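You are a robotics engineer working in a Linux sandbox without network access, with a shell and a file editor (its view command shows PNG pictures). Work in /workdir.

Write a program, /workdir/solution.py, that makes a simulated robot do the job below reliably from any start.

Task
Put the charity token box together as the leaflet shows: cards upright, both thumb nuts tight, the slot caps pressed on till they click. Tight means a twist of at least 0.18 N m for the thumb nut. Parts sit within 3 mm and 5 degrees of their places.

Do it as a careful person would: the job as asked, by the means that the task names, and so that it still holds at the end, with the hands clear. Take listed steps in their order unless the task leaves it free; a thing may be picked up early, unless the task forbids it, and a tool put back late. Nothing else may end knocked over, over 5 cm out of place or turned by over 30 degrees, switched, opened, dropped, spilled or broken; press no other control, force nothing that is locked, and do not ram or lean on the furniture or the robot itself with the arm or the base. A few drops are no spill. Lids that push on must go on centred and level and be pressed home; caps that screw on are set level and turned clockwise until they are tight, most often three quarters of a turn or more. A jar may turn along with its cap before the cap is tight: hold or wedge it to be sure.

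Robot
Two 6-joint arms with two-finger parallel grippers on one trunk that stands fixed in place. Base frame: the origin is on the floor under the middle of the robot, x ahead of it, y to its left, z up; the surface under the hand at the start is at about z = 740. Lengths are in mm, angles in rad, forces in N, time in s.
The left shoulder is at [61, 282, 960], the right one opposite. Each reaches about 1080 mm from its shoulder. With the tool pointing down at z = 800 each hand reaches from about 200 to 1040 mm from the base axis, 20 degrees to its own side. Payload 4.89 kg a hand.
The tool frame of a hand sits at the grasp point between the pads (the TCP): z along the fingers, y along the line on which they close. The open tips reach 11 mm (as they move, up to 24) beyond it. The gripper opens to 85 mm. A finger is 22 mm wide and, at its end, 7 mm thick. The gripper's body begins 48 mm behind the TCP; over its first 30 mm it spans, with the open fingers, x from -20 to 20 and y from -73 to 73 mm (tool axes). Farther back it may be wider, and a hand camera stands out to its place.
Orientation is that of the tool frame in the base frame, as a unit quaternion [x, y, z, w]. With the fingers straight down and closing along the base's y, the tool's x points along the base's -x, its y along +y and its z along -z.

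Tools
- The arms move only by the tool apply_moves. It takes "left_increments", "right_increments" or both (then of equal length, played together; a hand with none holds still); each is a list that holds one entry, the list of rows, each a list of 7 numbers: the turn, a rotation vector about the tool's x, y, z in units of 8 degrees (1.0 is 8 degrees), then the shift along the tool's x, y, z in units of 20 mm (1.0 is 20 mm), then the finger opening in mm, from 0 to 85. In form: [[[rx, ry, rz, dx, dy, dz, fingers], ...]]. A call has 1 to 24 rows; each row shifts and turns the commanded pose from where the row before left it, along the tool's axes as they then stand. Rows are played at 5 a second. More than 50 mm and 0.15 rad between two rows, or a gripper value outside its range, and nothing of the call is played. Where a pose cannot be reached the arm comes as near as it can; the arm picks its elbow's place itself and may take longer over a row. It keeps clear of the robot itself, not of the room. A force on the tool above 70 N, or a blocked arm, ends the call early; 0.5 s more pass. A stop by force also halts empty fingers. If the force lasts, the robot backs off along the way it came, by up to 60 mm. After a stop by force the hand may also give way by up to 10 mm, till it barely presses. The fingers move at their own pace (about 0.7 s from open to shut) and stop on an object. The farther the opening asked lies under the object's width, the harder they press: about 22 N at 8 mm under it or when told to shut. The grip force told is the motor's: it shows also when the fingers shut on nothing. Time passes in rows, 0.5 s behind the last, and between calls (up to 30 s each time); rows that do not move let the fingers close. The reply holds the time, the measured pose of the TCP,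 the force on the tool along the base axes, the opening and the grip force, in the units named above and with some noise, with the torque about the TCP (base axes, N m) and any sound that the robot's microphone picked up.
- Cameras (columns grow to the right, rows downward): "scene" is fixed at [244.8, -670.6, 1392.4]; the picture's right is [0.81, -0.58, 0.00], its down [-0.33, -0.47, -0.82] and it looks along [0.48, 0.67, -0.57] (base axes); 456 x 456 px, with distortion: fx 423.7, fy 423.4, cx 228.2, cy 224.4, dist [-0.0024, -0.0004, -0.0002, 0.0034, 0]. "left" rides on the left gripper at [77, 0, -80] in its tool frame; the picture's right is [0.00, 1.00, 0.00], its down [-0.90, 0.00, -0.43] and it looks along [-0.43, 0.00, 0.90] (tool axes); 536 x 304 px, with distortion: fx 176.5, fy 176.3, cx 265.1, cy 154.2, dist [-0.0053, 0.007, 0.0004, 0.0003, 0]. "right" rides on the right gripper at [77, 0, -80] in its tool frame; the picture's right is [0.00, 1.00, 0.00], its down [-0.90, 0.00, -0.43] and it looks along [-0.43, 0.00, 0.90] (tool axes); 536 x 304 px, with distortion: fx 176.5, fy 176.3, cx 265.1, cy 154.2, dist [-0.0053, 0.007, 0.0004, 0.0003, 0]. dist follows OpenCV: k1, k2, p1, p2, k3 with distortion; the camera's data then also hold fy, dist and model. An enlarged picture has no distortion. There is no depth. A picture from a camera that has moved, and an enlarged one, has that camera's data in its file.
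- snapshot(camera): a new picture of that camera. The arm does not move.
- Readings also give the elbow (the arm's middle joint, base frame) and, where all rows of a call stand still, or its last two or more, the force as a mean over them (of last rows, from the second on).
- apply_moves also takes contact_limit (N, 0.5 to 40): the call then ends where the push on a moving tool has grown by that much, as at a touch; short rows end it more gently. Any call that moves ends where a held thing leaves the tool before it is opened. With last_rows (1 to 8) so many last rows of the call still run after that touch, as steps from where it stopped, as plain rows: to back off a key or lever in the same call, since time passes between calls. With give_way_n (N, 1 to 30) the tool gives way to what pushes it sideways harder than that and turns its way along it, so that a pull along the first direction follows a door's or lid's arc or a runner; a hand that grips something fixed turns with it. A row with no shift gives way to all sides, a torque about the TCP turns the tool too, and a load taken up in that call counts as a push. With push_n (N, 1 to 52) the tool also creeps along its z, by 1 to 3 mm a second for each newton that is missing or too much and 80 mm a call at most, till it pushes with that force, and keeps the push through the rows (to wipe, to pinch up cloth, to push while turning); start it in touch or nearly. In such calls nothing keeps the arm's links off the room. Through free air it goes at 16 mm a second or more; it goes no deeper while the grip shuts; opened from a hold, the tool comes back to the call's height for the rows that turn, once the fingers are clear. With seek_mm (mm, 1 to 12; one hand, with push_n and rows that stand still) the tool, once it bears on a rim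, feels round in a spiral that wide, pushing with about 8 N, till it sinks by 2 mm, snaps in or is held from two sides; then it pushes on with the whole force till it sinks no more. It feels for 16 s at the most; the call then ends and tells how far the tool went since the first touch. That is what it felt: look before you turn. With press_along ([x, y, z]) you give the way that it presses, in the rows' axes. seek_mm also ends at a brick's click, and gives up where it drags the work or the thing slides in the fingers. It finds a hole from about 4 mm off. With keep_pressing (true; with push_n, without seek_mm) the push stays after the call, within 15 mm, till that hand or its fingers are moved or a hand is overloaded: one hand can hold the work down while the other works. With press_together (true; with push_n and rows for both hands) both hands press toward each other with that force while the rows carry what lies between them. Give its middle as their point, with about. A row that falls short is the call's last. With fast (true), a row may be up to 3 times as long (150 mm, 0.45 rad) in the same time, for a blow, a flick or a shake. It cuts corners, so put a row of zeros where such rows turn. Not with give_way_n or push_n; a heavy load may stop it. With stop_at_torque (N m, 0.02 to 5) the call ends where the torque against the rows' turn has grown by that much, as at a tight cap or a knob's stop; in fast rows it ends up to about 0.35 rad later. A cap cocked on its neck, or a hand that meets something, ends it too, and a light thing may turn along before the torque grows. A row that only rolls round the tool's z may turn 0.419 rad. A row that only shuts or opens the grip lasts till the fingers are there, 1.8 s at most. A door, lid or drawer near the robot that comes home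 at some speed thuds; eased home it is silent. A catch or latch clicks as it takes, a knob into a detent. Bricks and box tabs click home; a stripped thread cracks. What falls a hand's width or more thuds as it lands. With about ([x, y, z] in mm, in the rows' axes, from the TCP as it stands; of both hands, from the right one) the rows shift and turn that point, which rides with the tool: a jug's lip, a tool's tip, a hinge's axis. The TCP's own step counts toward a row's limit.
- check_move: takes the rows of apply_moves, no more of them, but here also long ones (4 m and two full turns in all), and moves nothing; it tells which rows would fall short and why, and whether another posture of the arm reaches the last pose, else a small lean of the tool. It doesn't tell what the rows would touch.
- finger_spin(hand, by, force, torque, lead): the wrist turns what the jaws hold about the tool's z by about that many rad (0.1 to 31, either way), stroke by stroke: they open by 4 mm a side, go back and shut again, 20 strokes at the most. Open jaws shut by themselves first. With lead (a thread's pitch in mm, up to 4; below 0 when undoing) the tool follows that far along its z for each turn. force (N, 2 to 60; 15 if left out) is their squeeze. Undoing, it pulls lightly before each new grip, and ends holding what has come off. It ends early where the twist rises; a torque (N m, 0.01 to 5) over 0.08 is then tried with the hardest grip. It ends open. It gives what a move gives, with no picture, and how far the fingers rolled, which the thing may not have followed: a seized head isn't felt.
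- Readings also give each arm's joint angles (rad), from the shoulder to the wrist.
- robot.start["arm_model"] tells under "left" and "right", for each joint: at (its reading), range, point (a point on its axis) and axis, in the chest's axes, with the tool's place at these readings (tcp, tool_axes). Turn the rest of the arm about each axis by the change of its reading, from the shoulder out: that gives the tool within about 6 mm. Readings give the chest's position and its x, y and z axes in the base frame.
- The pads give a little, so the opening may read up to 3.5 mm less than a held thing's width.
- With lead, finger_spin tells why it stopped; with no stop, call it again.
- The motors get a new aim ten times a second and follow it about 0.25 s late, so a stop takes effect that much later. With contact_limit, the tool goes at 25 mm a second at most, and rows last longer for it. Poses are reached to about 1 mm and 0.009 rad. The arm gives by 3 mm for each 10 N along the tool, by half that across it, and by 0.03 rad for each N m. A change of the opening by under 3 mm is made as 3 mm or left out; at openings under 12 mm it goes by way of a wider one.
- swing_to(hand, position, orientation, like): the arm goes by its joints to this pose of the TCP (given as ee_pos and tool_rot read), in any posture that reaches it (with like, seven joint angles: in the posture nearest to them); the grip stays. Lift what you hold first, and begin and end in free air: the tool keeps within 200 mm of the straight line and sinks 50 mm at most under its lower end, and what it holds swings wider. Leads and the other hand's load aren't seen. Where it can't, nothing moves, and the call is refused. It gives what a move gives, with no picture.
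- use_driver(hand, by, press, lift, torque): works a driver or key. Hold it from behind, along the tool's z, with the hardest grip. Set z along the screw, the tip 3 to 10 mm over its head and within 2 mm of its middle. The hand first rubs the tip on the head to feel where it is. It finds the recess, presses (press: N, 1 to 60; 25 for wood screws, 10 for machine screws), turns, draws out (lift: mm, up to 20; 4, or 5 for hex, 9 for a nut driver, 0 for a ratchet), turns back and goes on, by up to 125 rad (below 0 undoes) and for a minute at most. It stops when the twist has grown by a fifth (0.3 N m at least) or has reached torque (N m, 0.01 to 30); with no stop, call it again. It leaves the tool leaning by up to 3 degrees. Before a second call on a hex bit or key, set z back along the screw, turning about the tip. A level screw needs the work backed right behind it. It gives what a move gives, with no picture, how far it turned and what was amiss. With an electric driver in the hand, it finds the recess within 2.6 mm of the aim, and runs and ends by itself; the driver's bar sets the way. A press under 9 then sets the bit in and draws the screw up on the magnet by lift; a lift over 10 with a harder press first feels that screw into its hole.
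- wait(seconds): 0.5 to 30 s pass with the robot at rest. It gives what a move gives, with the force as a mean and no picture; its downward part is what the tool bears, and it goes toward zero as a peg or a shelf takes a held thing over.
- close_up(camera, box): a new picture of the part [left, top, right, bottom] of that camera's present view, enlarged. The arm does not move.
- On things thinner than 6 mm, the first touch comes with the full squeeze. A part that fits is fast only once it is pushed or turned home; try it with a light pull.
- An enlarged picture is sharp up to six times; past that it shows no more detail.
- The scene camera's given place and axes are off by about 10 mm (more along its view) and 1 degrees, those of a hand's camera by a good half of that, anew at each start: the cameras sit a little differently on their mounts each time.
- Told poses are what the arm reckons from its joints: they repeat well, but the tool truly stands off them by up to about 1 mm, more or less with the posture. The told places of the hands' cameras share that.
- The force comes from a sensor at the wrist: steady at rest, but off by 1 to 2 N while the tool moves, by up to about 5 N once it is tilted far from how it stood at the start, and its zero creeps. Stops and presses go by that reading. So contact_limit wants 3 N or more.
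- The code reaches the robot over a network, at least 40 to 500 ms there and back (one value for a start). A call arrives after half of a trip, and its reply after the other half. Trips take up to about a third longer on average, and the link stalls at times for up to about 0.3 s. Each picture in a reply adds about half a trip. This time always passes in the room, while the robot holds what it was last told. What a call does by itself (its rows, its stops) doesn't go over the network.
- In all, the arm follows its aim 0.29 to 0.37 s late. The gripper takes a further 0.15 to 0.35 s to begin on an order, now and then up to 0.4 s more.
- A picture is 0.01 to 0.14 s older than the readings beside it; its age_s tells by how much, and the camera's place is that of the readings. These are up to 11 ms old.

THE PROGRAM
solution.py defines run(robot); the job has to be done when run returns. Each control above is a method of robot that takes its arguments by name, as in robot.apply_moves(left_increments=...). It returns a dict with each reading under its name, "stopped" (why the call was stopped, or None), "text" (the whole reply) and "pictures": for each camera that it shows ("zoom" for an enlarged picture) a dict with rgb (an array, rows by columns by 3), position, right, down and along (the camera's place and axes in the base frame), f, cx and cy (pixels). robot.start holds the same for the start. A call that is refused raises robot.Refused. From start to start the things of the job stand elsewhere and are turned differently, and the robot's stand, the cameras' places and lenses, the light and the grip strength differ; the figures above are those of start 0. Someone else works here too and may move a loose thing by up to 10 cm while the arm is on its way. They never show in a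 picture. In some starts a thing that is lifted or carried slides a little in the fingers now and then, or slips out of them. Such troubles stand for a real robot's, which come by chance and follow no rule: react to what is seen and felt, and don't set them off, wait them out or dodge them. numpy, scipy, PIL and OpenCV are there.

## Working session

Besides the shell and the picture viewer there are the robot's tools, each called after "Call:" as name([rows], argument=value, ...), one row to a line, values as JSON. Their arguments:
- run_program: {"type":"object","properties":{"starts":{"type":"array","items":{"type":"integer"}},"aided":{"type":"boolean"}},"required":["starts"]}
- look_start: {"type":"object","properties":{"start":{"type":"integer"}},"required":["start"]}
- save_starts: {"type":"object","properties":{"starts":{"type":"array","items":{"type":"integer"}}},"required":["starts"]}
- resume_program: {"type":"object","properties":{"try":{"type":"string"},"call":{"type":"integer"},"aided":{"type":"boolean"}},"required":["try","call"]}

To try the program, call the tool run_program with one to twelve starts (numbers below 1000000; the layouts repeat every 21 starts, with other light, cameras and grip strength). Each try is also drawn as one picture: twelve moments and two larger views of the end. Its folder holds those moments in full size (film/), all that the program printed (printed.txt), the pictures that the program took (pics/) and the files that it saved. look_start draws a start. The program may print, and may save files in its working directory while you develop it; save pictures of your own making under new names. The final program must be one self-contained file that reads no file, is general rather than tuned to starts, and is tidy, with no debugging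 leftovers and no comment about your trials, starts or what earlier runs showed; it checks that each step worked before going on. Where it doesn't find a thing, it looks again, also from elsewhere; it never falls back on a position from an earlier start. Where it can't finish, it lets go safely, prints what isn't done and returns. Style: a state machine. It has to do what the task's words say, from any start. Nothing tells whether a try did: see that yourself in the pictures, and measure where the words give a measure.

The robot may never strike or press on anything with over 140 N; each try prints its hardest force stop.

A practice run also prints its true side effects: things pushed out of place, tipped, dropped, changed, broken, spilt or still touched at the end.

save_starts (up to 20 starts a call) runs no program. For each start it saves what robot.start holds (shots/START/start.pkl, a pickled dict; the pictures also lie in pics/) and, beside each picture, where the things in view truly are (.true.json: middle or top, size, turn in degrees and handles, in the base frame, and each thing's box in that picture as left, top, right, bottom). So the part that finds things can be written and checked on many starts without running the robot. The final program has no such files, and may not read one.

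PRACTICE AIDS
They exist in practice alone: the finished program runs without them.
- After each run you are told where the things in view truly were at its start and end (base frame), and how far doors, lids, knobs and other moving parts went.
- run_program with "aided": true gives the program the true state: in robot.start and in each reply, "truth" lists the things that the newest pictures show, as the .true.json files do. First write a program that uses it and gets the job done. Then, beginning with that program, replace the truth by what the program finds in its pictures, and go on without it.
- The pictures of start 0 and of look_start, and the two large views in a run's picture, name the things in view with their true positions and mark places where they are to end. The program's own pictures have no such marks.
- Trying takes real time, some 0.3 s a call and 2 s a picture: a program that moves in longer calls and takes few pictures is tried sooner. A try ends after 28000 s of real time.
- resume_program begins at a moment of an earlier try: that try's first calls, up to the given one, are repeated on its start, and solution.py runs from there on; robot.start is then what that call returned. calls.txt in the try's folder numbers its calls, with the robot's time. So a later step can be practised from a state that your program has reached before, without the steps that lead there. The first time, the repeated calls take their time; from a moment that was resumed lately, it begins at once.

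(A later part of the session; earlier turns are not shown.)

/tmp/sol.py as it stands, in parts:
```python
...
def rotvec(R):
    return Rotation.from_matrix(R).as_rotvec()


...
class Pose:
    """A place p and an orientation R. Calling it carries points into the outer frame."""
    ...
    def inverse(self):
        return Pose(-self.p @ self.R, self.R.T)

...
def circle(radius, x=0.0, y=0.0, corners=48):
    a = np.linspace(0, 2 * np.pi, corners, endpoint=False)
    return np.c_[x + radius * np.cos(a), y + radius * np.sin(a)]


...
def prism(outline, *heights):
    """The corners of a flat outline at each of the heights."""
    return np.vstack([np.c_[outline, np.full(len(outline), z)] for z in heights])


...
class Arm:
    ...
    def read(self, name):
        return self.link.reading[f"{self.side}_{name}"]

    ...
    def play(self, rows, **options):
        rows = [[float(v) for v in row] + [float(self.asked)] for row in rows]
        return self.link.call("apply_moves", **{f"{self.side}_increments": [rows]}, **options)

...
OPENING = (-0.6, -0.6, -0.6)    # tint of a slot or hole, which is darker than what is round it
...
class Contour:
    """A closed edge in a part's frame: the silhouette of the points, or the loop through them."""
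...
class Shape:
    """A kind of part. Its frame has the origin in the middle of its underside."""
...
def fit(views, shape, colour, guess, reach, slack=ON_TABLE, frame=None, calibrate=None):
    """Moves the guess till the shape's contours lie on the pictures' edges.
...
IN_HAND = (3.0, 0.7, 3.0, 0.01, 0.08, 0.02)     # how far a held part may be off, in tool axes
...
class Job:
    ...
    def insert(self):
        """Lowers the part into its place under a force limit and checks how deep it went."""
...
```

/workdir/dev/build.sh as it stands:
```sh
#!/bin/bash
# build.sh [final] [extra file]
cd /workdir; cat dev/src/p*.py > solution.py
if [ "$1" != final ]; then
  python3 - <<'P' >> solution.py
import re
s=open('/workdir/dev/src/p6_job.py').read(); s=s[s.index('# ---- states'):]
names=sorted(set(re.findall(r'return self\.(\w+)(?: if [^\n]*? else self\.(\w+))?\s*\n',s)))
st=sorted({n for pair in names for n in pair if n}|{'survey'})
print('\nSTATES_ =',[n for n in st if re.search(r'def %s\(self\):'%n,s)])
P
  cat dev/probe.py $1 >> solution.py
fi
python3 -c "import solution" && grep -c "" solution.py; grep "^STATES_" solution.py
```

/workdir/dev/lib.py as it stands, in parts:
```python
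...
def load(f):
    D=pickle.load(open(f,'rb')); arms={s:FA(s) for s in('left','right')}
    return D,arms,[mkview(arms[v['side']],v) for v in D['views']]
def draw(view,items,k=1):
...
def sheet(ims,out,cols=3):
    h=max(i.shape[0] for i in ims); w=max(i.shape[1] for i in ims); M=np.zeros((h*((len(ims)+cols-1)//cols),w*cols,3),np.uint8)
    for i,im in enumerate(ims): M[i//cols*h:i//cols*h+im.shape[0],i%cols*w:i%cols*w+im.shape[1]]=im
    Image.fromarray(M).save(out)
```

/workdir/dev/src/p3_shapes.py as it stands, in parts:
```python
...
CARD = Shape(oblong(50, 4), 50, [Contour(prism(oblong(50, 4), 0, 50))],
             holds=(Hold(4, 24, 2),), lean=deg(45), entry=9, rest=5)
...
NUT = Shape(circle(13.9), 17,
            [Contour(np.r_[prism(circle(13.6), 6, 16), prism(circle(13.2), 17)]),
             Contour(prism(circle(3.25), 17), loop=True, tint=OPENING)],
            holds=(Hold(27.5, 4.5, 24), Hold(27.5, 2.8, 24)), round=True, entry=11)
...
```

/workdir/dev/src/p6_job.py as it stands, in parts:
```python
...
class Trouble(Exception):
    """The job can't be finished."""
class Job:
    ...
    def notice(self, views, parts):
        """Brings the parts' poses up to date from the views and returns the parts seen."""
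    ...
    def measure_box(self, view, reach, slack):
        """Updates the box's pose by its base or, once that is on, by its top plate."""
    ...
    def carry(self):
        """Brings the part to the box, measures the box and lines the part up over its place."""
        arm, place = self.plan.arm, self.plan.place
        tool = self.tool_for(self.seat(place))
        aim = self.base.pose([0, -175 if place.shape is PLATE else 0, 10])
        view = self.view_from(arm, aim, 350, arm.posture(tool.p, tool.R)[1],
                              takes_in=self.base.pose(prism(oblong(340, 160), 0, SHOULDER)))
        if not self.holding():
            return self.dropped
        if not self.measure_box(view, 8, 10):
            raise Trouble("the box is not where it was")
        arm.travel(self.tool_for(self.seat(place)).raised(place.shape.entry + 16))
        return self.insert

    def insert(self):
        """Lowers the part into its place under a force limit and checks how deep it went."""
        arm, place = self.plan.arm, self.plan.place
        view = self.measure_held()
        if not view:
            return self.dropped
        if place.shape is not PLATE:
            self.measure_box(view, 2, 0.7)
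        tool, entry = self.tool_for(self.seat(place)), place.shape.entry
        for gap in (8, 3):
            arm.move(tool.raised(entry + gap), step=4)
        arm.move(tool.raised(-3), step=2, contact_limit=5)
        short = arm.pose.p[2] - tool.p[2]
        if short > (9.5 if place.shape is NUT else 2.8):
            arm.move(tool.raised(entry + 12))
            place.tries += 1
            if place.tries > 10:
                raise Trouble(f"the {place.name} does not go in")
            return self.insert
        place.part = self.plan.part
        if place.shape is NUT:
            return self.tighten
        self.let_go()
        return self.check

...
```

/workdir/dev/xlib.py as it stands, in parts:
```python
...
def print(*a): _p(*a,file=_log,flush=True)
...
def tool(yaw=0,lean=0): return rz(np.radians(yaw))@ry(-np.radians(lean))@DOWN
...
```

View /workdir/view/n1.png

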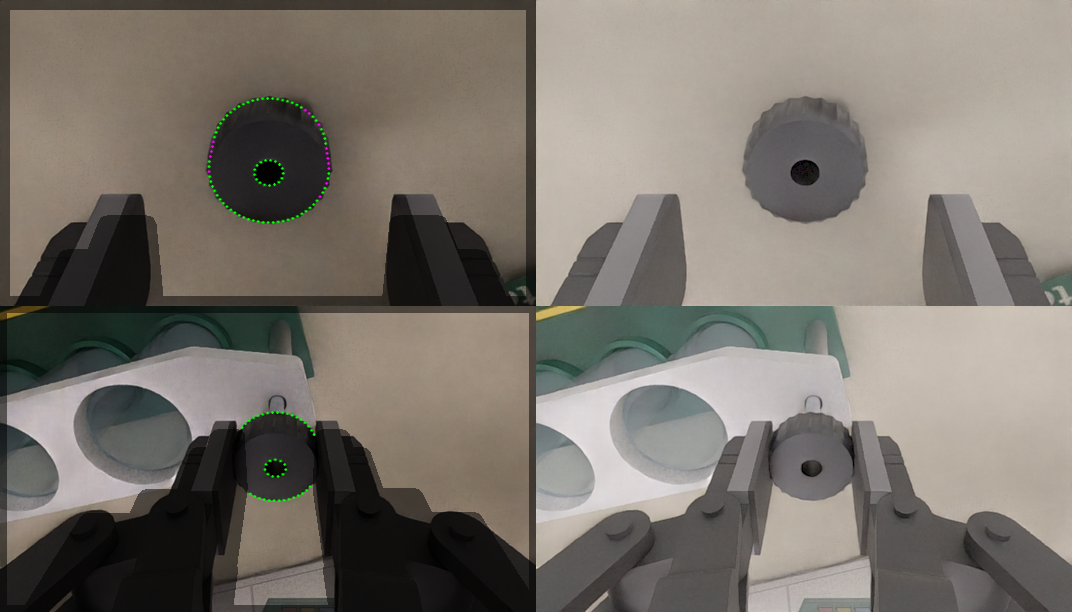

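```bash
cd /workdir && cat > dev/n2.py <<'E'
import sys; sys.path.insert(0,'/workdir/dev')
from lib import *
D,arms,views=load('runs/015_start25/data.pkl')
for s,(p,R) in D['mounts'].items(): arms[s].mount=Pose(p,R)
F=[f for f in D['fits'] if f['shape']=='NUT' and f['state']=='insert']
held=views[F[0]['views'][0]].tool.inverse()@Pose(*F[0]['guess'])
for r,z0,rt,rh in((13.6,6,13.2,3.25),(13.75,6,13.4,3.25),(13.75,5,13.4,3.25),(13.75,5,13.6,3.25),(13.8,5.5,13.5,3.1),(13.9,6,13.6,3.1),(13.9,5,13.6,3.1)):
    S=Shape(circle(13.9), 17,[Contour(np.r_[prism(circle(r), z0, 16), prism(circle(rt), 17)]),Contour(prism(circle(rh), 17), loop=True, tint=OPENING)])
    out=[]
    for f in F[:4]:
        v=views[f['views'][0]]
        pose,s=fit([v],S,'black',v.tool@held,5,IN_HAND,v.tool@Pose([0,0,10]))
        h=v.tool.inverse()@pose; out.append(np.r_[h.p-held.p,np.degrees(rotvec(h.R@held.R.T))[1]])
    print(r,z0,rt,rh,*out)
E
python3 dev/n2.py; grep -n "CARD\|op=" runs/015_start25/log.txt | cut -c1-200 | head -24
```

```text
13.6 6 13.2 3.25 [ 1.07 -0.04 -1.35  0.91] [ 1.45  0.4  -1.31  1.18] [ 0.91  0.09 -1.24  1.11] [ 1.06  0.06 -1.33  0.89]
13.75 6 13.4 3.25 [ 0.52 -0.02 -0.49  1.15] [ 0.94  0.37 -0.51  1.42] [ 0.36  0.07 -0.4   1.29] [ 0.61  0.01 -0.6   1.14]
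13.75 5 13.4 3.25 [-0.75 -0.13  0.8   0.67] [-0.31  0.34  0.77  0.9 ] [-0.85  0.04  0.83  0.85] [-0.46  0.01  0.5   0.63]
13.75 5 13.6 3.25 [-0.83 -0.15  1.17  1.23] [-0.39  0.31  1.13  1.42] [-0.98  0.03  1.23  1.17] [-0.66 -0.02  0.98  1.1 ]
13.8 5.5 13.5 3.1 [-0.51 -0.14  0.65  0.53] [-0.11  0.3   0.66  0.7 ] [-0.73  0.07  0.79  0.33] [-0.28  0.01  0.38  0.23]
13.9 6 13.6 3.1 [-0.25 -0.05  0.53  0.68] [0.09 0.31 0.59 0.89] [-0.46  0.07  0.66  0.69] [-0.19 -0.    0.45  0.54]
13.9 5 13.6 3.1 [-1.2  -0.19  1.56  1.27] [-0.66  0.26  1.44  1.74] [-1.1   0.    1.44  2.08] [-0.94 -0.05  1.31  1.56]
11:    fit CARD blue #48 sup=0.92 at=[ 912.66 -317.23  745.  ] d=[ 0.97 -0.62 -0.  ] r=[-0.    0.    0.42] TRUE-est=[-0.7  0.2  0. ] yaw0.2 tilt0
12:    #50 apply_moves t=102.3 ['contact_limit'] p=[913.2, -317.1, 792.4] F=[-0.3, 0.3, -0.3] T=[-0.02, -0.01, 0.02] op=22.3 
16:    fit CARD blue #55 sup=1.00 at=[746.14  33.53 782.2 ] d=[-0.16 -0.03  0.2 ] r=[ 0.01 -0.2  -0.03] TRUE-est=[-0.1  0.3  0.8] yaw0.3 tilt0
18:    #58 apply_moves t=115.8 ['contact_limit'] p=[745.4, 33.4, 806.6] F=[-0.2, 0.0, 0.2] T=[-0.01, -0.01, 0.04] op=4.0 stopped in row 8 (right hand): TOUCH
20:    fit CARD blue #62 sup=0.94 at=[745.29  34.18 756.97] d=[-0.15 -0.13 -0.83] r=[ 0.05  0.06 -0.29] TRUE-est=[-0.3 -0.2  1. ] yaw0.6 tilt0
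25:    fit CARD yellow #66 sup=0.97 at=[ 906.83 -358.95  745.  ] d=[-0.39 -0.13 -0.  ] r=[-0.    0.   -0.22] TRUE-est=[ 0.2 -0.1  0. ] yaw0.0 tilt0
26:    #68 apply_moves t=131.2 ['contact_limit'] p=[907.1, -359.1, 792.9] F=[0.2, 0.2, -0.5] T=[-0.03, 0.04, 0.03] op=22.3 
30:    fit CARD yellow #73 sup=1.00 at=[746.63 -33.17 783.51] d=[-0.43 -0.12 -0.42] r=[-0.03 -0.46 -0.16] TRUE-est=[ 0.5  0.4 -1.5] yaw0.1 tilt0
32:    #76 apply_moves t=144.6 ['contact_limit'] p=[746.7, -33.4, 806.3] F=[-0.1, -0.2, 0.0] T=[0.01, 0.01, 0.01] op=4.0 stopped in row 8 (right hand): TOUCH
34:    fit CARD yellow #80 sup=0.94 at=[747.84 -33.23 758.11] d=[1.35 0.3  0.3 ] r=[ 0.18 -1.37 -0.3 ] TRUE-est=[-0.2  0.3 -0.1] yaw-0.3 tilt0
39:    fit CARD red #84 sup=0.98 at=[ 917.12 -275.64  745.  ] d=[-0.21 -0.13 -0.  ] r=[-0.   -0.    0.31] TRUE-est=[-0.1  0.6  0. ] yaw0.1 tilt0
40:    #86 apply_moves t=160.1 ['contact_limit'] p=[916.9, -275.9, 793.1] F=[0.1, 0.0, -0.1] T=[0.01, 0.02, 0.03] op=22.3 
44:    fit CARD red #91 sup=1.00 at=[ 747.49 -100.79  782.31] d=[-0.37 -0.17 -0.21] r=[-0.05 -0.4  -0.23] TRUE-est=[ 0.4 -0.  -0.3] yaw-0.2 tilt0
46:    #94 apply_moves t=172.7 ['contact_limit'] p=[747.8, -101.6, 815.2] F=[0.2, 0.0, -0.5] T=[0.03, 0.08, 0.0] op=4.0 stopped in row 4 (right hand): TOUCH
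48:    fit CARD red #96 sup=1.00 at=[ 747.49 -102.11  778.46] d=[-0.35  0.18  0.14] r=[-0.08 -0.19  0.16] TRUE-est=[ 0.5  0.1 -0.5] yaw-0.5 tilt0
50:    #99 apply_moves t=178.6 ['contact_limit'] p=[747.4, -101.6, 806.0] F=[0.2, 0.4, -0.2] T=[-0.04, 0.06, 0.01] op=4.0 stopped in row 8 (right hand): TOUCH
52:    fit CARD red #103 sup=0.93 at=[ 747.69 -101.38  757.86] d=[ 0.51 -0.05  0.05] r=[ 0.14 -0.04 -0.13] TRUE-est=[-0.7  0.4  0.1] yaw0.5 tilt0
58:    #109 apply_moves t=194.0 ['contact_limit'] p=[648.1, 85.5, 831.7] F=[0.4, 0.3, -0.1] T=[-0.04, 0.06, 0.02] op=68.4 
64:    #117 apply_moves t=206.0 ['contact_limit'] p=[809.9, -100.4, 849.9] F=[0.5, 0.3, 0.2] T=[0.0, 0.03, 0.03] op=49.2 stopped in row 8 (right hand): TOUCH
72:    #128 apply_moves t=224.1 ['contact_limit'] p=[688.8, 266.4, 830.2] F=[0.1, 0.7, -0.3] T=[-0.11, 0.05, -0.02] op=68.4 
78:    #136 apply_moves t=236.3 ['contact_limit'] p=[808.8, -32.6, 849.0] F=[-0.8, 1.0, 4.1] T=[-0.05, 0.11, -0.03] op=49.6 
86:    #146 apply_moves t=251.2 ['contact_limit'] p=[797.2, 235.5, 830.3] F=[0.0, 1.1, 0.1] T=[-0.12, 0.06, -0.03] op=68.4 
92:    #154 apply_moves t=263.8 ['contact_limit'] p=[807.3, 35.7, 848.5] F=[0.0, 1.0, 0.7] T=[-0.08, 0.03, -0.01] op=49.6 stopped in row 8 (left hand): TOUCH
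100:    #164 apply_moves t=275.4 ['contact_limit'] p=[917.2, 73.8, 762.2] F=[0.2, 0.6, 0.3] T=[-0.05, 0.07, -0.02] op=79.2 
```

```bash
cd /workdir && python3 - <<'E'
import re
p='dev/src/p3_shapes.py'; s=open(p).read()
s=s.replace("prism(circle(13.6), 6, 16), prism(circle(13.2), 17)","prism(circle(13.85), 6, 16), prism(circle(13.5), 17)").replace("circle(3.25)","circle(3.15)")
open(p,'w').write(s)
p='dev/src/p6_job.py'; s=open(p).read()
s=s.replace("""        short = arm.pose.p[2] - tool.p[2]
        if short > (9.5 if place.shape is NUT else 2.8):
""","""        allowed = 8.0 if place.shape is NUT else 2.8
        if arm.pose.p[2] - tool.p[2] > allowed and place.shape is not CARD:
            arm.play(np.zeros((3, 6)), push_n=8, seek_mm=3,
                     press_along=[float(v) for v in -arm.pose.R[2]])
        if arm.pose.p[2] - tool.p[2] > allowed:
""")
s=s.replace("""        if not self.measure_box(view, 8, 10):
            raise Trouble("the box is not where it was")
""","""        if not self.measure_box(view, 8, 10):
            if not self.notice([view], [self.base]):
                raise Trouble("the box is not where it was")
""")
open(p,'w').write(s)
E
dev/build.sh
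```

```text
1263
STATES_ = ['calibrate', 'carry', 'check', 'choose', 'dropped', 'finish', 'insert', 'locate', 'pick', 'press', 'search', 'set_down', 'survey', 'take_stock', 'tighten']
```

Call:
run_program(starts=[25,26], aided=true)

```text
start 25: the program ran to its end; ended at 830 s after 298 calls; force stops 0; side effects: none; picture: runs/016_start25/film.png
truly, at the start (base frame, mm): token tube middle [648.0, 85.0, 791.0], turned -109.0 degrees; token tube middle [689.0, 266.0, 791.0], turned -135.0 degrees; token tube middle [797.0, 236.0, 791.0], turned -161.0 degrees; top plate middle [918.0, 73.0, 746.0], turned -81.0 degrees; blue cause card middle [912.0, -317.0, 770.0], turned -7.0 degrees; yellow cause card middle [907.0, -359.0, 770.0], turned -7.0 degrees; red cause card middle [917.0, -275.0, 770.0], turned -7.0 degrees; thumb nut middle [911.0, -476.0, 748.0], turned -30.0 degrees; thumb nut middle [668.0, -41.0, 748.0], turned -98.0 degrees; blue slot cap middle [815.0, -324.0, 749.0], turned -75.0 degrees; yellow slot cap middle [655.0, -358.0, 749.0], turned -92.0 degrees; red slot cap middle [821.0, -431.0, 749.0], turned 7.0 degrees; token box base middle [790.0, -33.0, 809.0], turned -89.0 degrees
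truly, at the end (base frame, mm): token tube middle [809.0, -100.0, 809.0], turned -97.0 degrees; token tube middle [808.0, -33.0, 809.0], turned 163.0 degrees; token tube middle [806.0, 35.0, 809.0], turned 141.0 degrees; top plate middle [808.0, -33.0, 862.0], turned -89.0 degrees; blue cause card middle [746.0, 35.0, 783.0], turned -90.0 degrees; yellow cause card middle [747.0, -34.0, 783.0], turned 90.0 degrees; red cause card middle [747.0, -101.0, 783.0], turned 90.0 degrees; thumb nut middle [810.0, -168.0, 876.0], turned -10.0 degrees; thumb nut middle [807.0, 102.0, 876.0], turned -123.0 degrees; blue slot cap middle [807.0, 35.0, 872.0], turned -88.0 degrees; yellow slot cap middle [808.0, -33.0, 872.0], turned -89.0 degrees; red slot cap middle [809.0, -101.0, 872.0], turned 91.0 degrees

start 26: the program ran to its end; ended at 286 s after 162 calls; force stops 0; side effects: wj tok plate is still touched; picture: runs/016_start26/film.png
truly, at the start (base frame, mm): token tube middle [696.0, 596.0, 791.0], turned 10.0 degrees; token tube middle [956.0, 370.0, 791.0], turned -82.0 degrees; token tube middle [942.0, 530.0, 791.0], turned 179.0 degrees; top plate middle [688.0, 341.0, 746.0], turned 91.0 degrees; blue cause card middle [859.0, -71.0, 770.0], turned 2.0 degrees; yellow cause card middle [861.0, -113.0, 770.0], turned 2.0 degrees; red cause card middle [858.0, -29.0, 770.0], turned 2.0 degrees; thumb nut middle [767.0, -5.0, 748.0], turned 154.0 degrees; thumb nut middle [961.0, 302.0, 748.0], turned 128.0 degrees; blue slot cap middle [780.0, -239.0, 749.0], turned -34.0 degrees; yellow slot cap middle [1039.0, -167.0, 749.0], turned 121.0 degrees; red slot cap middle [981.0, 102.0, 749.0], turned -35.0 degrees; token box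 base middle [831.0, 208.0, 809.0], turned -85.0 degrees; card rack middle [859.0, -71.0, 748.0], turned -88.0 degrees
truly, at the end (base frame, mm): token tube middle [855.0, 141.0, 809.0], turned -57.0 degrees; token tube middle [843.0, 278.0, 809.0], turned -153.0 degrees; token tube middle [850.0, 210.0, 809.0], turned 113.0 degrees; top plate middle [658.0, 186.0, 998.0], turned -89.0 degrees; blue cause card middle [782.0, 272.0, 783.0], turned -85.0 degrees; yellow cause card middle [788.0, 204.0, 783.0], turned -85.0 degrees; red cause card middle [793.0, 136.0, 783.0], turned 95.0 degrees; thumb nut middle [767.0, -5.0, 748.0], turned 154.0 degrees; thumb nut middle [961.0, 302.0, 748.0], turned 128.0 degrees; blue slot cap middle [780.0, -239.0, 749.0], turned -34.0 degrees; yellow slot cap middle [1039.0, -167.0, 749.0], turned 121.0 degrees; red slot cap middle [981.0, 102.0, 749.0], turned -35.0 degrees; token box base middle [831.0, 208.0, 809.0], turned -85.0 degrees; card rack middle [859.0, -71.0, 748.0], turned -88.0 degrees
Not done: the box is not where it was
```

```bash
cd /workdir && grep -n "left thumb nut" runs/016_start25/log.txt; sed -n '/== left thumb nut/,$p' runs/016_start25/log.txt | cut -c1-520 | grep -v "\[locate\]\|\[pick\]\|\[carry\]\|TRUTH"; echo; tail -12 runs/016_start26/log.txt | cut -c1-230
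```

```text
105:== left thumb nut from [668.3  -40.63 740.  ] left lean 0 w 27.5 cost 19 cpu 0.4
== left thumb nut from [668.3  -40.63 740.  ] left lean 0 w 27.5 cost 19 cpu 0.4
    fit NUT black #175 sup=1.00 at=[667.91 -40.26 740.  ] d=[0.16 0.28 0.  ] r=[ 0.   -0.   -0.79] TRUE-est=[ 0.1 -0.7 -0.5] yaw0.0 tilt0
    #177 apply_moves t=295.7 ['contact_limit'] p=[668.1, -40.1, 765.5] F=[0.2, 0.9, -0.3] T=[-0.12, 0.06, -0.01] op=45.1 
    fit PLATE white #180 sup=0.78 at=[808.28 -32.63 856.  ] d=[ 0.21 -0.14 -0.  ] r=[0.   0.   0.13] TRUE-est=[-0.3 -0.4 -0. ] yaw0.1 tilt0
  [insert] #181 t=302.1
    fit NUT black #182 sup=1.00 at=[806.96 102.64 894.56] d=[-0.13  0.24  0.14] r=[0.01 0.86 0.01] TRUE-est=[-0.  -0.6 -0.1] yaw0.0 tilt0
    fit PLATE white #182 sup=0.79 at=[808.57 -32.08 856.  ] d=[0.29 0.55 0.  ] r=[ 0.    0.   -0.03] TRUE-est=[-0.6 -0.9 -0. ] yaw0.1 tilt0
    #185 apply_moves t=306.6 ['contact_limit'] p=[806.2, 102.6, 902.3] F=[0.6, 0.2, -0.4] T=[-0.01, 0.12, -0.03] op=26.8 stopped in row 6 (left hand): TOUCH
    #186 apply_moves t=311.9 ['push_n', 'seek_mm', 'press_along'] p=[806.4, 101.9, 899.6] F=[-1.2, 0.9, 1.7] T=[-0.07, 0.06, -0.03] op=26.8 the left tool went since the first touch: [0.4, -0.7, 0.0] | stopped in row 3 (left hand): it sank and bears again, or is held from two sides; the commanded pose is now the measured one
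  [tighten] #186 t=311.9
    #187 finger_spin t=378.0 ['hand', 'by', 'force', 'torque', 'lead'] p=[807.1, 102.4, 897.1] F=[0.4, 0.6, -0.8] T=[-0.08, 0.11, -0.02] op=40.4 fingers rolled: 18.326 | strokes: 7
    #188 finger_spin t=442.1 ['hand', 'by', 'force', 'torque', 'lead'] p=[806.8, 102.6, 895.6] F=[0.2, 0.5, 0.1] T=[-0.05, 0.06, -0.03] op=39.6 fingers rolled: 15.708 | strokes: 6
    #189 finger_spin t=478.9 ['hand', 'by', 'force', 'torque', 'lead'] p=[806.2, 102.3, 895.4] F=[0.0, 0.5, -0.4] T=[-0.05, 0.03, -0.01] op=40.4 fingers rolled: 3.997 | strokes: 4 | stopped: the twist at the wrist rose to the torque asked for
  [check] #189 t=478.9
    fit NUT black #192 sup=0.99 at=[805.81 102.43 869.18] d=[-0.73 -0.48  1.18] r=[-0.37  0.88 -0.17] TRUE-est=[ 1.1 -0.5 -1.7] yaw-0.0 tilt0
== right thumb nut from [ 910.77 -475.71  740.  ] right lean 0 w 27.5 cost 19 cpu 0.2
    fit NUT black #197 sup=1.00 at=[ 911.02 -476.09  740.  ] d=[0.11 0.11 0.  ] r=[-0.    0.   -6.58] TRUE-est=[-0.   0.1 -0.5] yaw-0.0 tilt0
    #199 apply_moves t=495.6 ['contact_limit'] p=[910.8, -476.6, 767.0] F=[0.4, -0.3, -0.5] T=[0.06, 0.05, 0.03] op=45.1 
    fit PLATE white #202 sup=0.74 at=[808.26 -32.63 856.  ] d=[-0.31 -0.56 -0.01] r=[-0.   0.  -0.2] TRUE-est=[-0.3  0.6  0. ] yaw0.3 tilt0
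  [insert] #203 t=503.5
    fit NUT black #204 sup=1.00 at=[ 810.13 -168.92  895.27] d=[-0.11 -0.45  0.54] r=[ 0.04  1.28 -0.  ] TRUE-est=[-0.3 -0.1  0.2] yaw-0.0 tilt0
    fit PLATE white #204 sup=0.85 at=[808.58 -32.67 856.  ] d=[ 0.32 -0.04  0.  ] r=[-0.    0.    0.12] TRUE-est=[-0.6  0.7 -0. ] yaw0.2 tilt0
    #207 apply_moves t=508.2 ['contact_limit'] p=[809.3, -168.4, 901.2] F=[-0.4, 0.0, 0.3] T=[0.0, -0.04, 0.0] op=27.1 stopped in row 6 (right hand): TOUCH
  [tighten] #207 t=508.2
    #208 finger_spin t=574.3 ['hand', 'by', 'force', 'torque', 'lead'] p=[809.1, -168.4, 898.0] F=[0.6, -0.2, -0.9] T=[0.06, 0.09, 0.04] op=40.8 fingers rolled: 18.5 | strokes: 7
    #209 finger_spin t=637.9 ['hand', 'by', 'force', 'torque', 'lead'] p=[809.8, -167.9, 896.2] F=[0.2, -0.2, -0.5] T=[0.03, 0.03, 0.02] op=40.8 fingers rolled: 15.708 | strokes: 6
    #210 finger_spin t=672.9 ['hand', 'by', 'force', 'torque', 'lead'] p=[809.0, -167.8, 895.5] F=[0.4, 0.0, -0.3] T=[0.02, 0.08, 0.0] op=40.8 fingers rolled: 3.543 | strokes: 4 | stopped: the twist at the wrist rose to the torque asked for
  [check] #210 t=672.9
    fit NUT black #213 sup=0.97 at=[ 809.05 -167.85  868.58] d=[-1.38 -0.19  0.58] r=[0.29 1.2  0.14] TRUE-est=[ 0.8 -0.1 -1.1] yaw0.0 tilt0
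== blue cap from [ 815.53 -324.96  739.99] right lean 0 w 57 cost 9 cpu 0.3
    fit CAP blue #217 sup=1.00 at=[ 815.68 -324.85  739.98] d=[ 0.21 -0.19 -0.  ] r=[-0.    0.   -0.61] TRUE-est=[-0.7  0.8 -0.5] yaw0.2 tilt0
    #219 apply_moves t=685.5 ['contact_limit'] p=[816.2, -325.1, 767.7] F=[0.6, 0.7, -0.6] T=[-0.09, 0.08, 0.01] op=75.6 
    fit PLATE white #222 sup=0.58 at=[808.14 -32.6  856.  ] d=[-0.44  0.08  0.  ] r=[ 0.   -0.   -0.28] TRUE-est=[-0.1 -0.4 -0. ] yaw0.5 tilt0
  [insert] #223 t=692.1
    fit CAP blue #224 sup=1.00 at=[806.77  33.46 884.97] d=[ 1.83 -0.74 -1.49] r=[-0.08  1.69  0.27] TRUE-est=[ 1.   1.4 -1.5] yaw0.6 tilt0
    fit PLATE white #224 sup=0.58 at=[808.27 -32.78 856.  ] d=[ 0.14 -0.18 -0.  ] r=[-0.    0.    0.12] TRUE-est=[-0.3 -0.2 -0. ] yaw0.4 tilt0
    #227 apply_moves t=696.5 ['contact_limit'] p=[808.1, 35.6, 895.1] F=[-0.1, -0.4, 0.0] T=[0.02, 0.04, 0.02] op=56.4 stopped in row 5 (right hand): TOUCH
    #228 apply_moves t=703.3 ['push_n', 'seek_mm', 'press_along'] p=[806.5, 34.2, 891.9] F=[2.1, 1.4, 0.5] T=[0.03, 0.04, 0.02] op=56.4 the right tool went since the first touch: [-1.4, -1.3, -3.0] | stopped in row 3 (right hand): it sank and bears again, or is held from two sides; the commanded pose is now the measured one
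  [insert] #229 t=704.3
    fit CAP blue #230 sup=0.98 at=[806.93  34.34 879.53] d=[ 0.04 -0.24 -0.11] r=[-0.05  0.13  0.23] TRUE-est=[ 1.   1.6 -2. ] yaw0.4 tilt2
    fit PLATE white #230 sup=0.58 at=[808.04 -32.81 856.  ] d=[-0.24 -0.03 -0.  ] r=[-0.    0.    0.05] TRUE-est=[-0.  -0.2  0. ] yaw0.3 tilt0
    #233 apply_moves t=708.2 ['contact_limit'] p=[807.8, 35.9, 895.1] F=[-0.3, -0.6, 0.2] T=[0.03, 0.02, 0.01] op=56.4 stopped in row 4 (right hand): TOUCH
    #234 apply_moves t=715.1 ['push_n', 'seek_mm', 'press_along'] p=[806.6, 34.3, 891.9] F=[2.1, 2.1, 0.0] T=[-0.03, 0.0, 0.04] op=56.4 the right tool went since the first touch: [-0.8, -1.0, -2.4] | stopped in row 3 (right hand): it sank and bears again, or is held from two sides; the commanded pose is now the measured one
  [insert] #235 t=716.1
    fit CAP blue #236 sup=0.98 at=[806.92  34.4  879.61] d=[-0.35  0.11  0.03] r=[-0.1  -0.21 -0.11] TRUE-est=[ 1.   1.6 -1.1] yaw0.2 tilt2
    fit PLATE white #236 sup=0.57 at=[808.42 -32.79 856.  ] d=[0.38 0.02 0.  ] r=[-0.   -0.    0.05] TRUE-est=[-0.4 -0.2 -0. ] yaw0.3 tilt0
    #239 apply_moves t=720.0 ['contact_limit'] p=[807.5, 35.7, 894.7] F=[-0.4, -0.3, -0.4] T=[0.0, -0.01, 0.03] op=56.4 stopped in row 4 (right hand): TOUCH
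    #240 apply_moves t=728.7 ['push_n', 'seek_mm', 'press_along'] p=[807.0, 35.6, 891.6] F=[0.0, -0.8, 1.6] T=[-0.04, 0.02, 0.04] op=56.4 the right tool went since the first touch: [-0.3, 0.3, -2.6] | stopped in row 3 (right hand): it sank and bears again, or is held from two sides; the commanded pose is now the measured one
  [check] #241 t=730.0
    fit CAP blue #244 sup=0.99 at=[806.93  35.04 863.53] d=[-0.63 -0.16  1.03] r=[1.14 0.77 1.97] TRUE-est=[-0.1  1.1 -0. ] yaw-0.7 tilt0
  [press] #244 t=732.3
    #247 apply_moves t=739.4 ['contact_limit'] p=[808.1, 35.1, 906.5] F=[0.6, 0.0, -0.2] T=[0.03, 0.09, 0.01] op=0.0 stopped in row 10 (right hand): TOUCH
    #248 apply_moves t=741.1 ['push_n', 'press_along'] p=[808.1, 35.0, 905.0] F=[-5.6, -5.3, 44.0] T=[-0.21, 0.37, 0.04] op=0.0 heard: snap
== yellow cap from [ 655.58 -358.53  740.  ] right lean 0 w 57 cost 8 cpu 0.4
    fit CAP yellow #253 sup=0.99 at=[ 655.45 -358.46  740.  ] d=[ 0.18 -0.1   0.  ] r=[ 0.    0.   -0.12] TRUE-est=[-0.5  0.5 -0.5] yaw-0.3 tilt0
    #255 apply_moves t=751.4 ['contact_limit'] p=[656.1, -358.5, 767.9] F=[-0.1, 0.5, -0.6] T=[-0.05, 0.0, 0.03] op=75.1 
    fit PLATE white #258 sup=0.68 at=[807.87 -33.   856.  ] d=[-0.55 -0.21  0.  ] r=[ 0.  -0.   0.1] TRUE-est=[ 0.1  0.  -0. ] yaw0.2 tilt0
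  [insert] #259 t=758.4
    fit CAP yellow #260 sup=1.00 at=[809.26 -34.28 883.93] d=[ 1.2  -0.81 -0.73] r=[-0.18  0.26 -0.03] TRUE-est=[ 0.7  1.3 -0.4] yaw-0.1 tilt0
    fit PLATE white #260 sup=0.46 at=[808.21 -32.83 856.  ] d=[0.33 0.17 0.  ] r=[ 0.   -0.   -0.01] TRUE-est=[-0.2 -0.2 -0. ] yaw0.2 tilt0
    #263 apply_moves t=762.9 ['contact_limit'] p=[808.6, -31.8, 895.4] F=[0.0, -0.6, -0.1] T=[0.01, 0.02, 0.03] op=56.4 stopped in row 5 (right hand): TOUCH
    #264 apply_moves t=769.8 ['push_n', 'seek_mm', 'press_along'] p=[807.9, -33.3, 891.5] F=[1.3, 1.5, 0.2] T=[-0.02, 0.03, 0.02] op=56.4 the right tool went since the first touch: [-0.7, -1.2, -3.2] | stopped in row 3 (right hand): it sank and bears again, or is held from two sides; the commanded pose is now the measured one
  [check] #265 t=771.1
    fit CAP yellow #268 sup=0.93 at=[807.87 -33.73 863.8 ] d=[-0.34 -0.9   1.29] r=[1.77 0.77 1.  ] TRUE-est=[ 0.   1.  -0.3] yaw-0.8 tilt0
  [press] #268 t=773.6
    #271 apply_moves t=781.0 ['contact_limit'] p=[808.2, -32.9, 906.4] F=[0.1, 0.5, 0.1] T=[-0.06, 0.02, 0.03] op=0.0 stopped in row 10 (right hand): TOUCH
    #272 apply_moves t=782.8 ['push_n', 'press_along'] p=[808.0, -32.6, 905.0] F=[-8.1, -4.4, 44.8] T=[-0.08, 0.41, 0.01] op=0.0 heard: snap
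== red cap from [ 820.21 -430.72  740.  ] right lean 0 w 57 cost 8 cpu 0.3
    fit CAP red #277 sup=1.00 at=[ 819.92 -430.74  740.  ] d=[-0.53  0.05 -0.  ] r=[ 0.   -0.   -0.02] TRUE-est=[ 1.1 -0.3 -0.5] yaw-0.4 tilt0
    #279 apply_moves t=793.4 ['contact_limit'] p=[819.8, -431.2, 767.4] F=[0.2, 0.5, -0.4] T=[-0.06, 0.01, 0.04] op=75.1 
    fit PLATE white #282 sup=0.60 at=[806.99 -32.46 856.01] d=[-1.22  0.37  0.  ] r=[-0.  -0.   0.3] TRUE-est=[ 1.  -0.5 -0. ] yaw-0.1 tilt0
  [insert] #283 t=800.9
    fit CAP red #284 sup=1.00 at=[ 809.51 -101.48  884.7 ] d=[ 0.39 -0.66 -0.91] r=[-0.16  0.31  0.34] TRUE-est=[ 0.5  1.5 -1.2] yaw-0.2 tilt0
    fit PLATE white #284 sup=0.39 at=[807.09 -32.64 856.01] d=[ 0.1  -0.18  0.  ] r=[-0.   -0.    0.05] TRUE-est=[ 0.9 -0.4 -0. ] yaw-0.2 tilt0
    #287 apply_moves t=805.4 ['contact_limit'] p=[808.2, -100.6, 894.3] F=[0.4, -0.2, -0.2] T=[-0.03, 0.04, 0.02] op=56.4 stopped in row 5 (right hand): TOUCH
    #288 apply_moves t=812.6 ['push_n', 'seek_mm', 'press_along'] p=[808.3, -101.8, 891.1] F=[1.4, 1.6, -0.7] T=[-0.01, 0.01, 0.02] op=56.4 the right tool went since the first touch: [0.2, -1.2, -3.4] | stopped in row 3 (right hand): it sank and bears again, or is held from two sides; the commanded pose is now the measured one
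  [check] #289 t=814.0
    fit CAP red #292 sup=0.92 at=[ 809.   -101.88  863.55] d=[ 0.69 -1.43  1.04] r=[1.64 0.47 0.52] TRUE-est=[-0.1  1.1 -0. ] yaw-0.6 tilt0
  [press] #292 t=816.3
    #295 apply_moves t=823.8 ['contact_limit'] p=[808.6, -100.9, 906.4] F=[-0.1, -0.1, 0.1] T=[0.04, 0.0, 0.03] op=0.0 stopped in row 10 (right hand): TOUCH
    #296 apply_moves t=825.6 ['push_n', 'press_along'] p=[808.5, -100.5, 905.0] F=[-8.3, -3.2, 44.4] T=[-0.07, 0.37, 0.03] op=0.0 heard: snap
  [finish] #297 t=826.5
END t=830.1 calls=298 views=82 real=1471 cpu=27 undone=[]

    #148 apply_moves t=260.2 ['contact_limit'] p=[842.9, 277.4, 849.6] F=[-0.7, -0.4, 0.3] T=[0.11, -0.11, 0.03] op=49.7 stopped in row 8 (left hand): TOUCH
  [check] #149 t=261.8
    fit TUBE clear #152 sup=0.45 at=[843.32 276.6  757.51] d=[-0.22 -0.56 -0.3 ] r=[-0.66 -0.08  0.21] TRUE-est=[-0.2  0.8  0.2] yaw-0.0 tilt0
    TRUTH [('token box base', [831.0, 208.0, 809.0], -85.0, 0)]
== top plate from [687.85 341.31 739.99] left lean 5 w 61 cost 31 cpu 0.1
  [locate] #152 t=264.5
  [pick] #154 t=270.2
    fit PLATE white #156 sup=0.99 at=[687.5  340.93 739.99] d=[ 0.09 -0.48  0.01] r=[ 0.   -0.    0.05] TRUE-est=[0.5 0.1 0. ] yaw-0.5 tilt0
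    #158 apply_moves t=276.5 ['contact_limit'] p=[688.0, 339.4, 762.6] F=[-0.4, -0.2, 0.1] T=[0.03, -0.03, 0.01] op=79.3 
  [carry] #159 t=278.0
    fit BASE green #162 sup=0.38 at=[830.87 208.81 740.01] d=[-0.67  0.95 -0.  ] r=[ 0.   0.  -0.1] TRUE-est=[ 0.1 -0.8 -0.5] yaw0.1 tilt0
END t=285.7 calls=162 views=53 real=379 cpu=17 undone=['top plate', 'left thumb nut', 'right thumb nut', 'blue cap', 'yellow cap', 'red cap']
```

View /workdir/runs/016_start25/film.png

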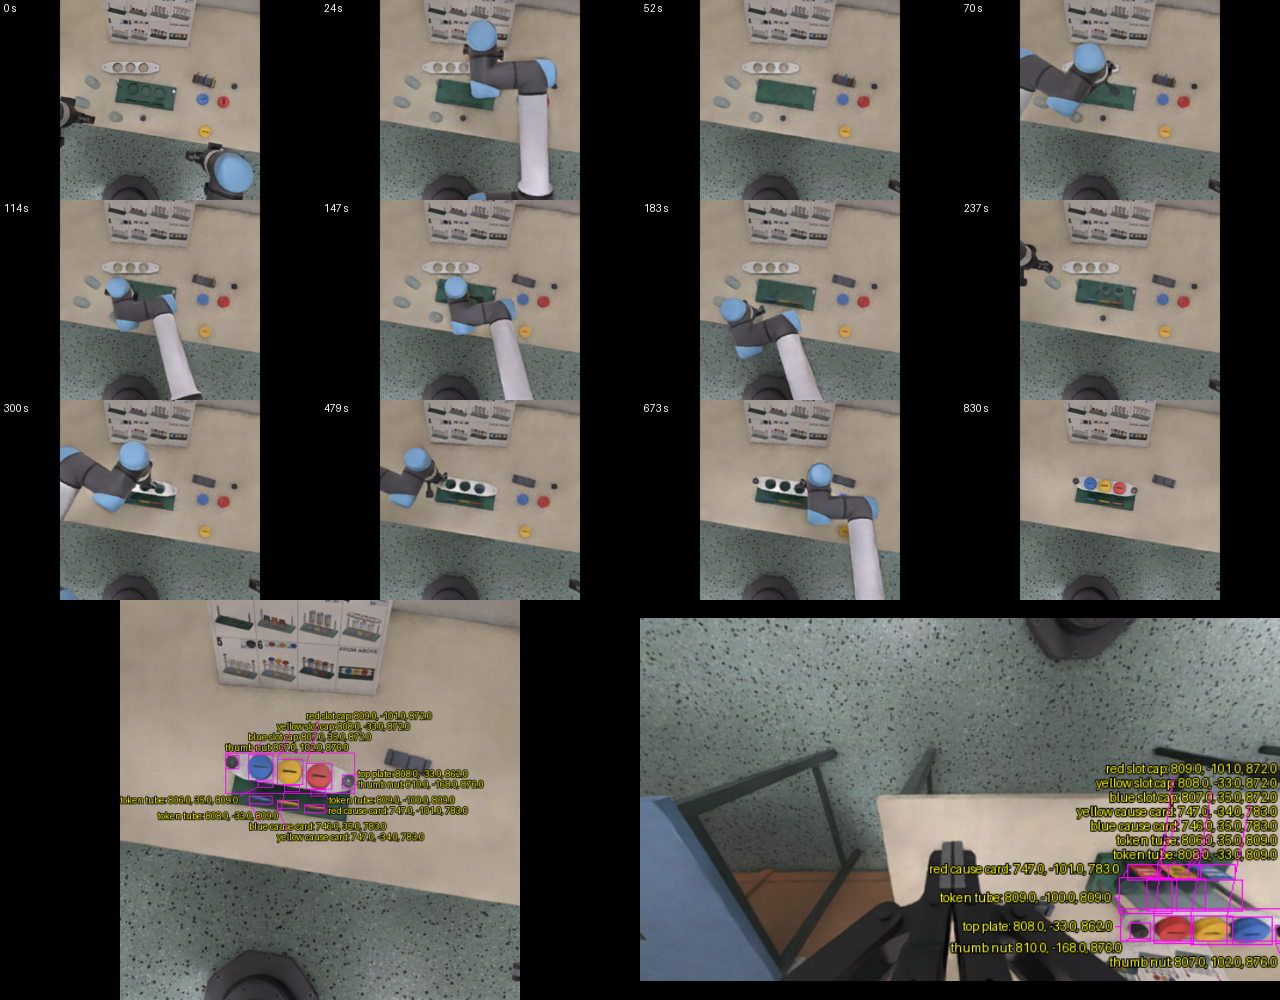

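```bash
cd /workdir && ls -l --time-style=full-iso runs/016_start25 runs/016_start26 | cut -c30-; ls -l --time-style=full-iso runs/016_start25/pics | grep png | awk '{print $7,$9}' | cut -c1-8,19- | tr '\n' ' '; echo; ls -l --time-style=full-iso runs/016_start26/pics | grep png | awk '{print $7,$9}' | cut -c1-8,19- | sed -n '1p;$p'; nproc; uptime
```

```text
6744 1970-01-01 00:00:00.000000000 +0000 calls.txt
9443 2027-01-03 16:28:48.018259204 +0000 data.pkl
4096 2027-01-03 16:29:10.958258174 +0000 film
6539 1970-01-01 00:00:00.000000000 +0000 film.png
0725 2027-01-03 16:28:47.969765440 +0000 log.txt
4096 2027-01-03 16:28:25.001937240 +0000 pics
   0 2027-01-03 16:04:16.202325302 +0000 printed.txt
9514 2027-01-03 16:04:15.924034685 +0000 solution.py



3565 1970-01-01 00:00:00.000000000 +0000 calls.txt
9075 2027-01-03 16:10:36.106308241 +0000 data.pkl
4096 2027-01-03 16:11:03.838306995 +0000 film
7117 1970-01-01 00:00:00.000000000 +0000 film.png
8891 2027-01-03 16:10:36.078308242 +0000 log.txt
4096 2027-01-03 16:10:35.439762791 +0000 pics
  38 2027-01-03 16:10:36.078308242 +0000 printed.txt
9514 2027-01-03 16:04:15.924243277 +0000 solution.py
00:00:00 000_left.png 00:00:00 000_right.png 00:00:00 000_scene.png 00:00:00 003_zoom.png 00:00:00 006_zoom.png 00:00:00 008_zoom.png 00:00:00 011_zoom.png 00:00:00 015_zoom.png 00:00:00 017_zoom.png 00:00:00 020_zoom.png 00:00:00 022_zoom.png 00:00:00 025_zoom.png 00:00:00 027_zoom.png 00:00:00 030_zoom.png 00:00:00 032_zoom.png 00:00:00 035_zoom.png 00:00:00 037_zoom.png 00:00:00 042_zoom.png 00:00:00 044_zoom.png 00:00:00 047_zoom.png 00:00:00 049_zoom.png 00:00:00 052_zoom.png 00:00:00 054_zoom.png 00:00:00 058_zoom.png 00:00:00 061_zoom.png 00:00:00 067_zoom.png 00:00:00 069_zoom.png 00:00:00 077_zoom.png 00:00:00 080_zoom.png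 00:00:00 082_zoom.png 00:00:00 088_zoom.png 00:00:00 090_zoom.png 00:00:00 099_zoom.png 00:00:00 101_zoom.png 00:00:00 103_zoom.png 00:00:00 110_zoom.png 00:00:00 112_zoom.png 00:00:00 120_zoom.png 00:00:00 122_zoom.png 00:00:00 125_zoom.png 00:00:00 130_zoom.png 00:00:00 133_zoom.png 00:00:00 140_zoom.png 00:00:00 144_zoom.png 00:00:00 146_zoom.png 00:00:00 152_zoom.png 00:00:00 154_zoom.png 00:00:00 161_zoom.png 00:00:00 164_zoom.png 00:00:00 166_zoom.png 00:00:00 171_zoom.png 00:00:00 174_zoom.png 00:00:00 181_zoom.png 00:00:00 183_zoom.png 00:00:00 186_zoom.png 00:00:00 191_zoom.png 00:00:00 193_zoom.png 00:00:00 201_zoom.png 00:00:00 203_zoom.png 00:00:00 205_zoom.png 00:00:00 211_zoom.png 00:00:00 213_zoom.png 00:00:00 226_zoom.png 00:00:00 229_zoom.png 00:00:00 231_zoom.png 00:00:00 236_zoom.png 00:00:00 238_zoom.png 00:00:00 251_zoom.png 00:00:00 253_zoom.png 00:00:00 255_zoom.png 00:00:00 260_zoom.png 00:00:00 262_zoom.png 00:00:00 268_zoom.png 00:00:00 275_zoom.png 00:00:00 283_zoom.png 00:00:00 290_zoom.png 00:00:00 292_zoom.png 00:00:00 298_zoom.png 00:00:00 300_zoom.png 00:00:00 308_zoom.png 00:00:00 315_zoom.png 00:00:00 317_zoom.png 00:00:00 323_zoom.png 00:00:00 325_zoom.png 00:00:00 333_zoom.png 
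00:00:00 000_left.png
00:00:00 193_zoom.png
2
 17:31:14 up  3:41,  0 users,  load average: 0.00, 0.00, 0.00
```

```bash
cd /workdir && cat > dev/v.py <<'E'
# v.py run n1 n2 ... : the fits drawn in the views with these call numbers
import sys; sys.path.insert(0,'/workdir/dev')
from lib import *
D,arms,views=load(f'runs/{sys.argv[1]}/data.pkl')
for s,(p,R) in D['mounts'].items(): arms[s].mount=Pose(p,R)
ims=[]
for n in sys.argv[2:]:
    i=[k for k,v in enumerate(D['views']) if v['n']==int(n.rstrip('r'))][0]
    items=[(getattr(sol,f['shape']),f['colour'],Pose(*f['pose'])) for f in D['fits'] if i in f['views']]
    ims.append(np.uint8(views[i].rgb) if n.endswith('r') else draw(views[i],items))
sheet(ims,'view/v.png',3 if len(ims)>4 else 2)
E
python3 dev/v.py 016_start25 217 224 224r 260 284 282 244 48r 55r; cp view/v.png view/v1.png; python3 dev/v.py 016_start26 162 162r
```

```text
(no output)
```

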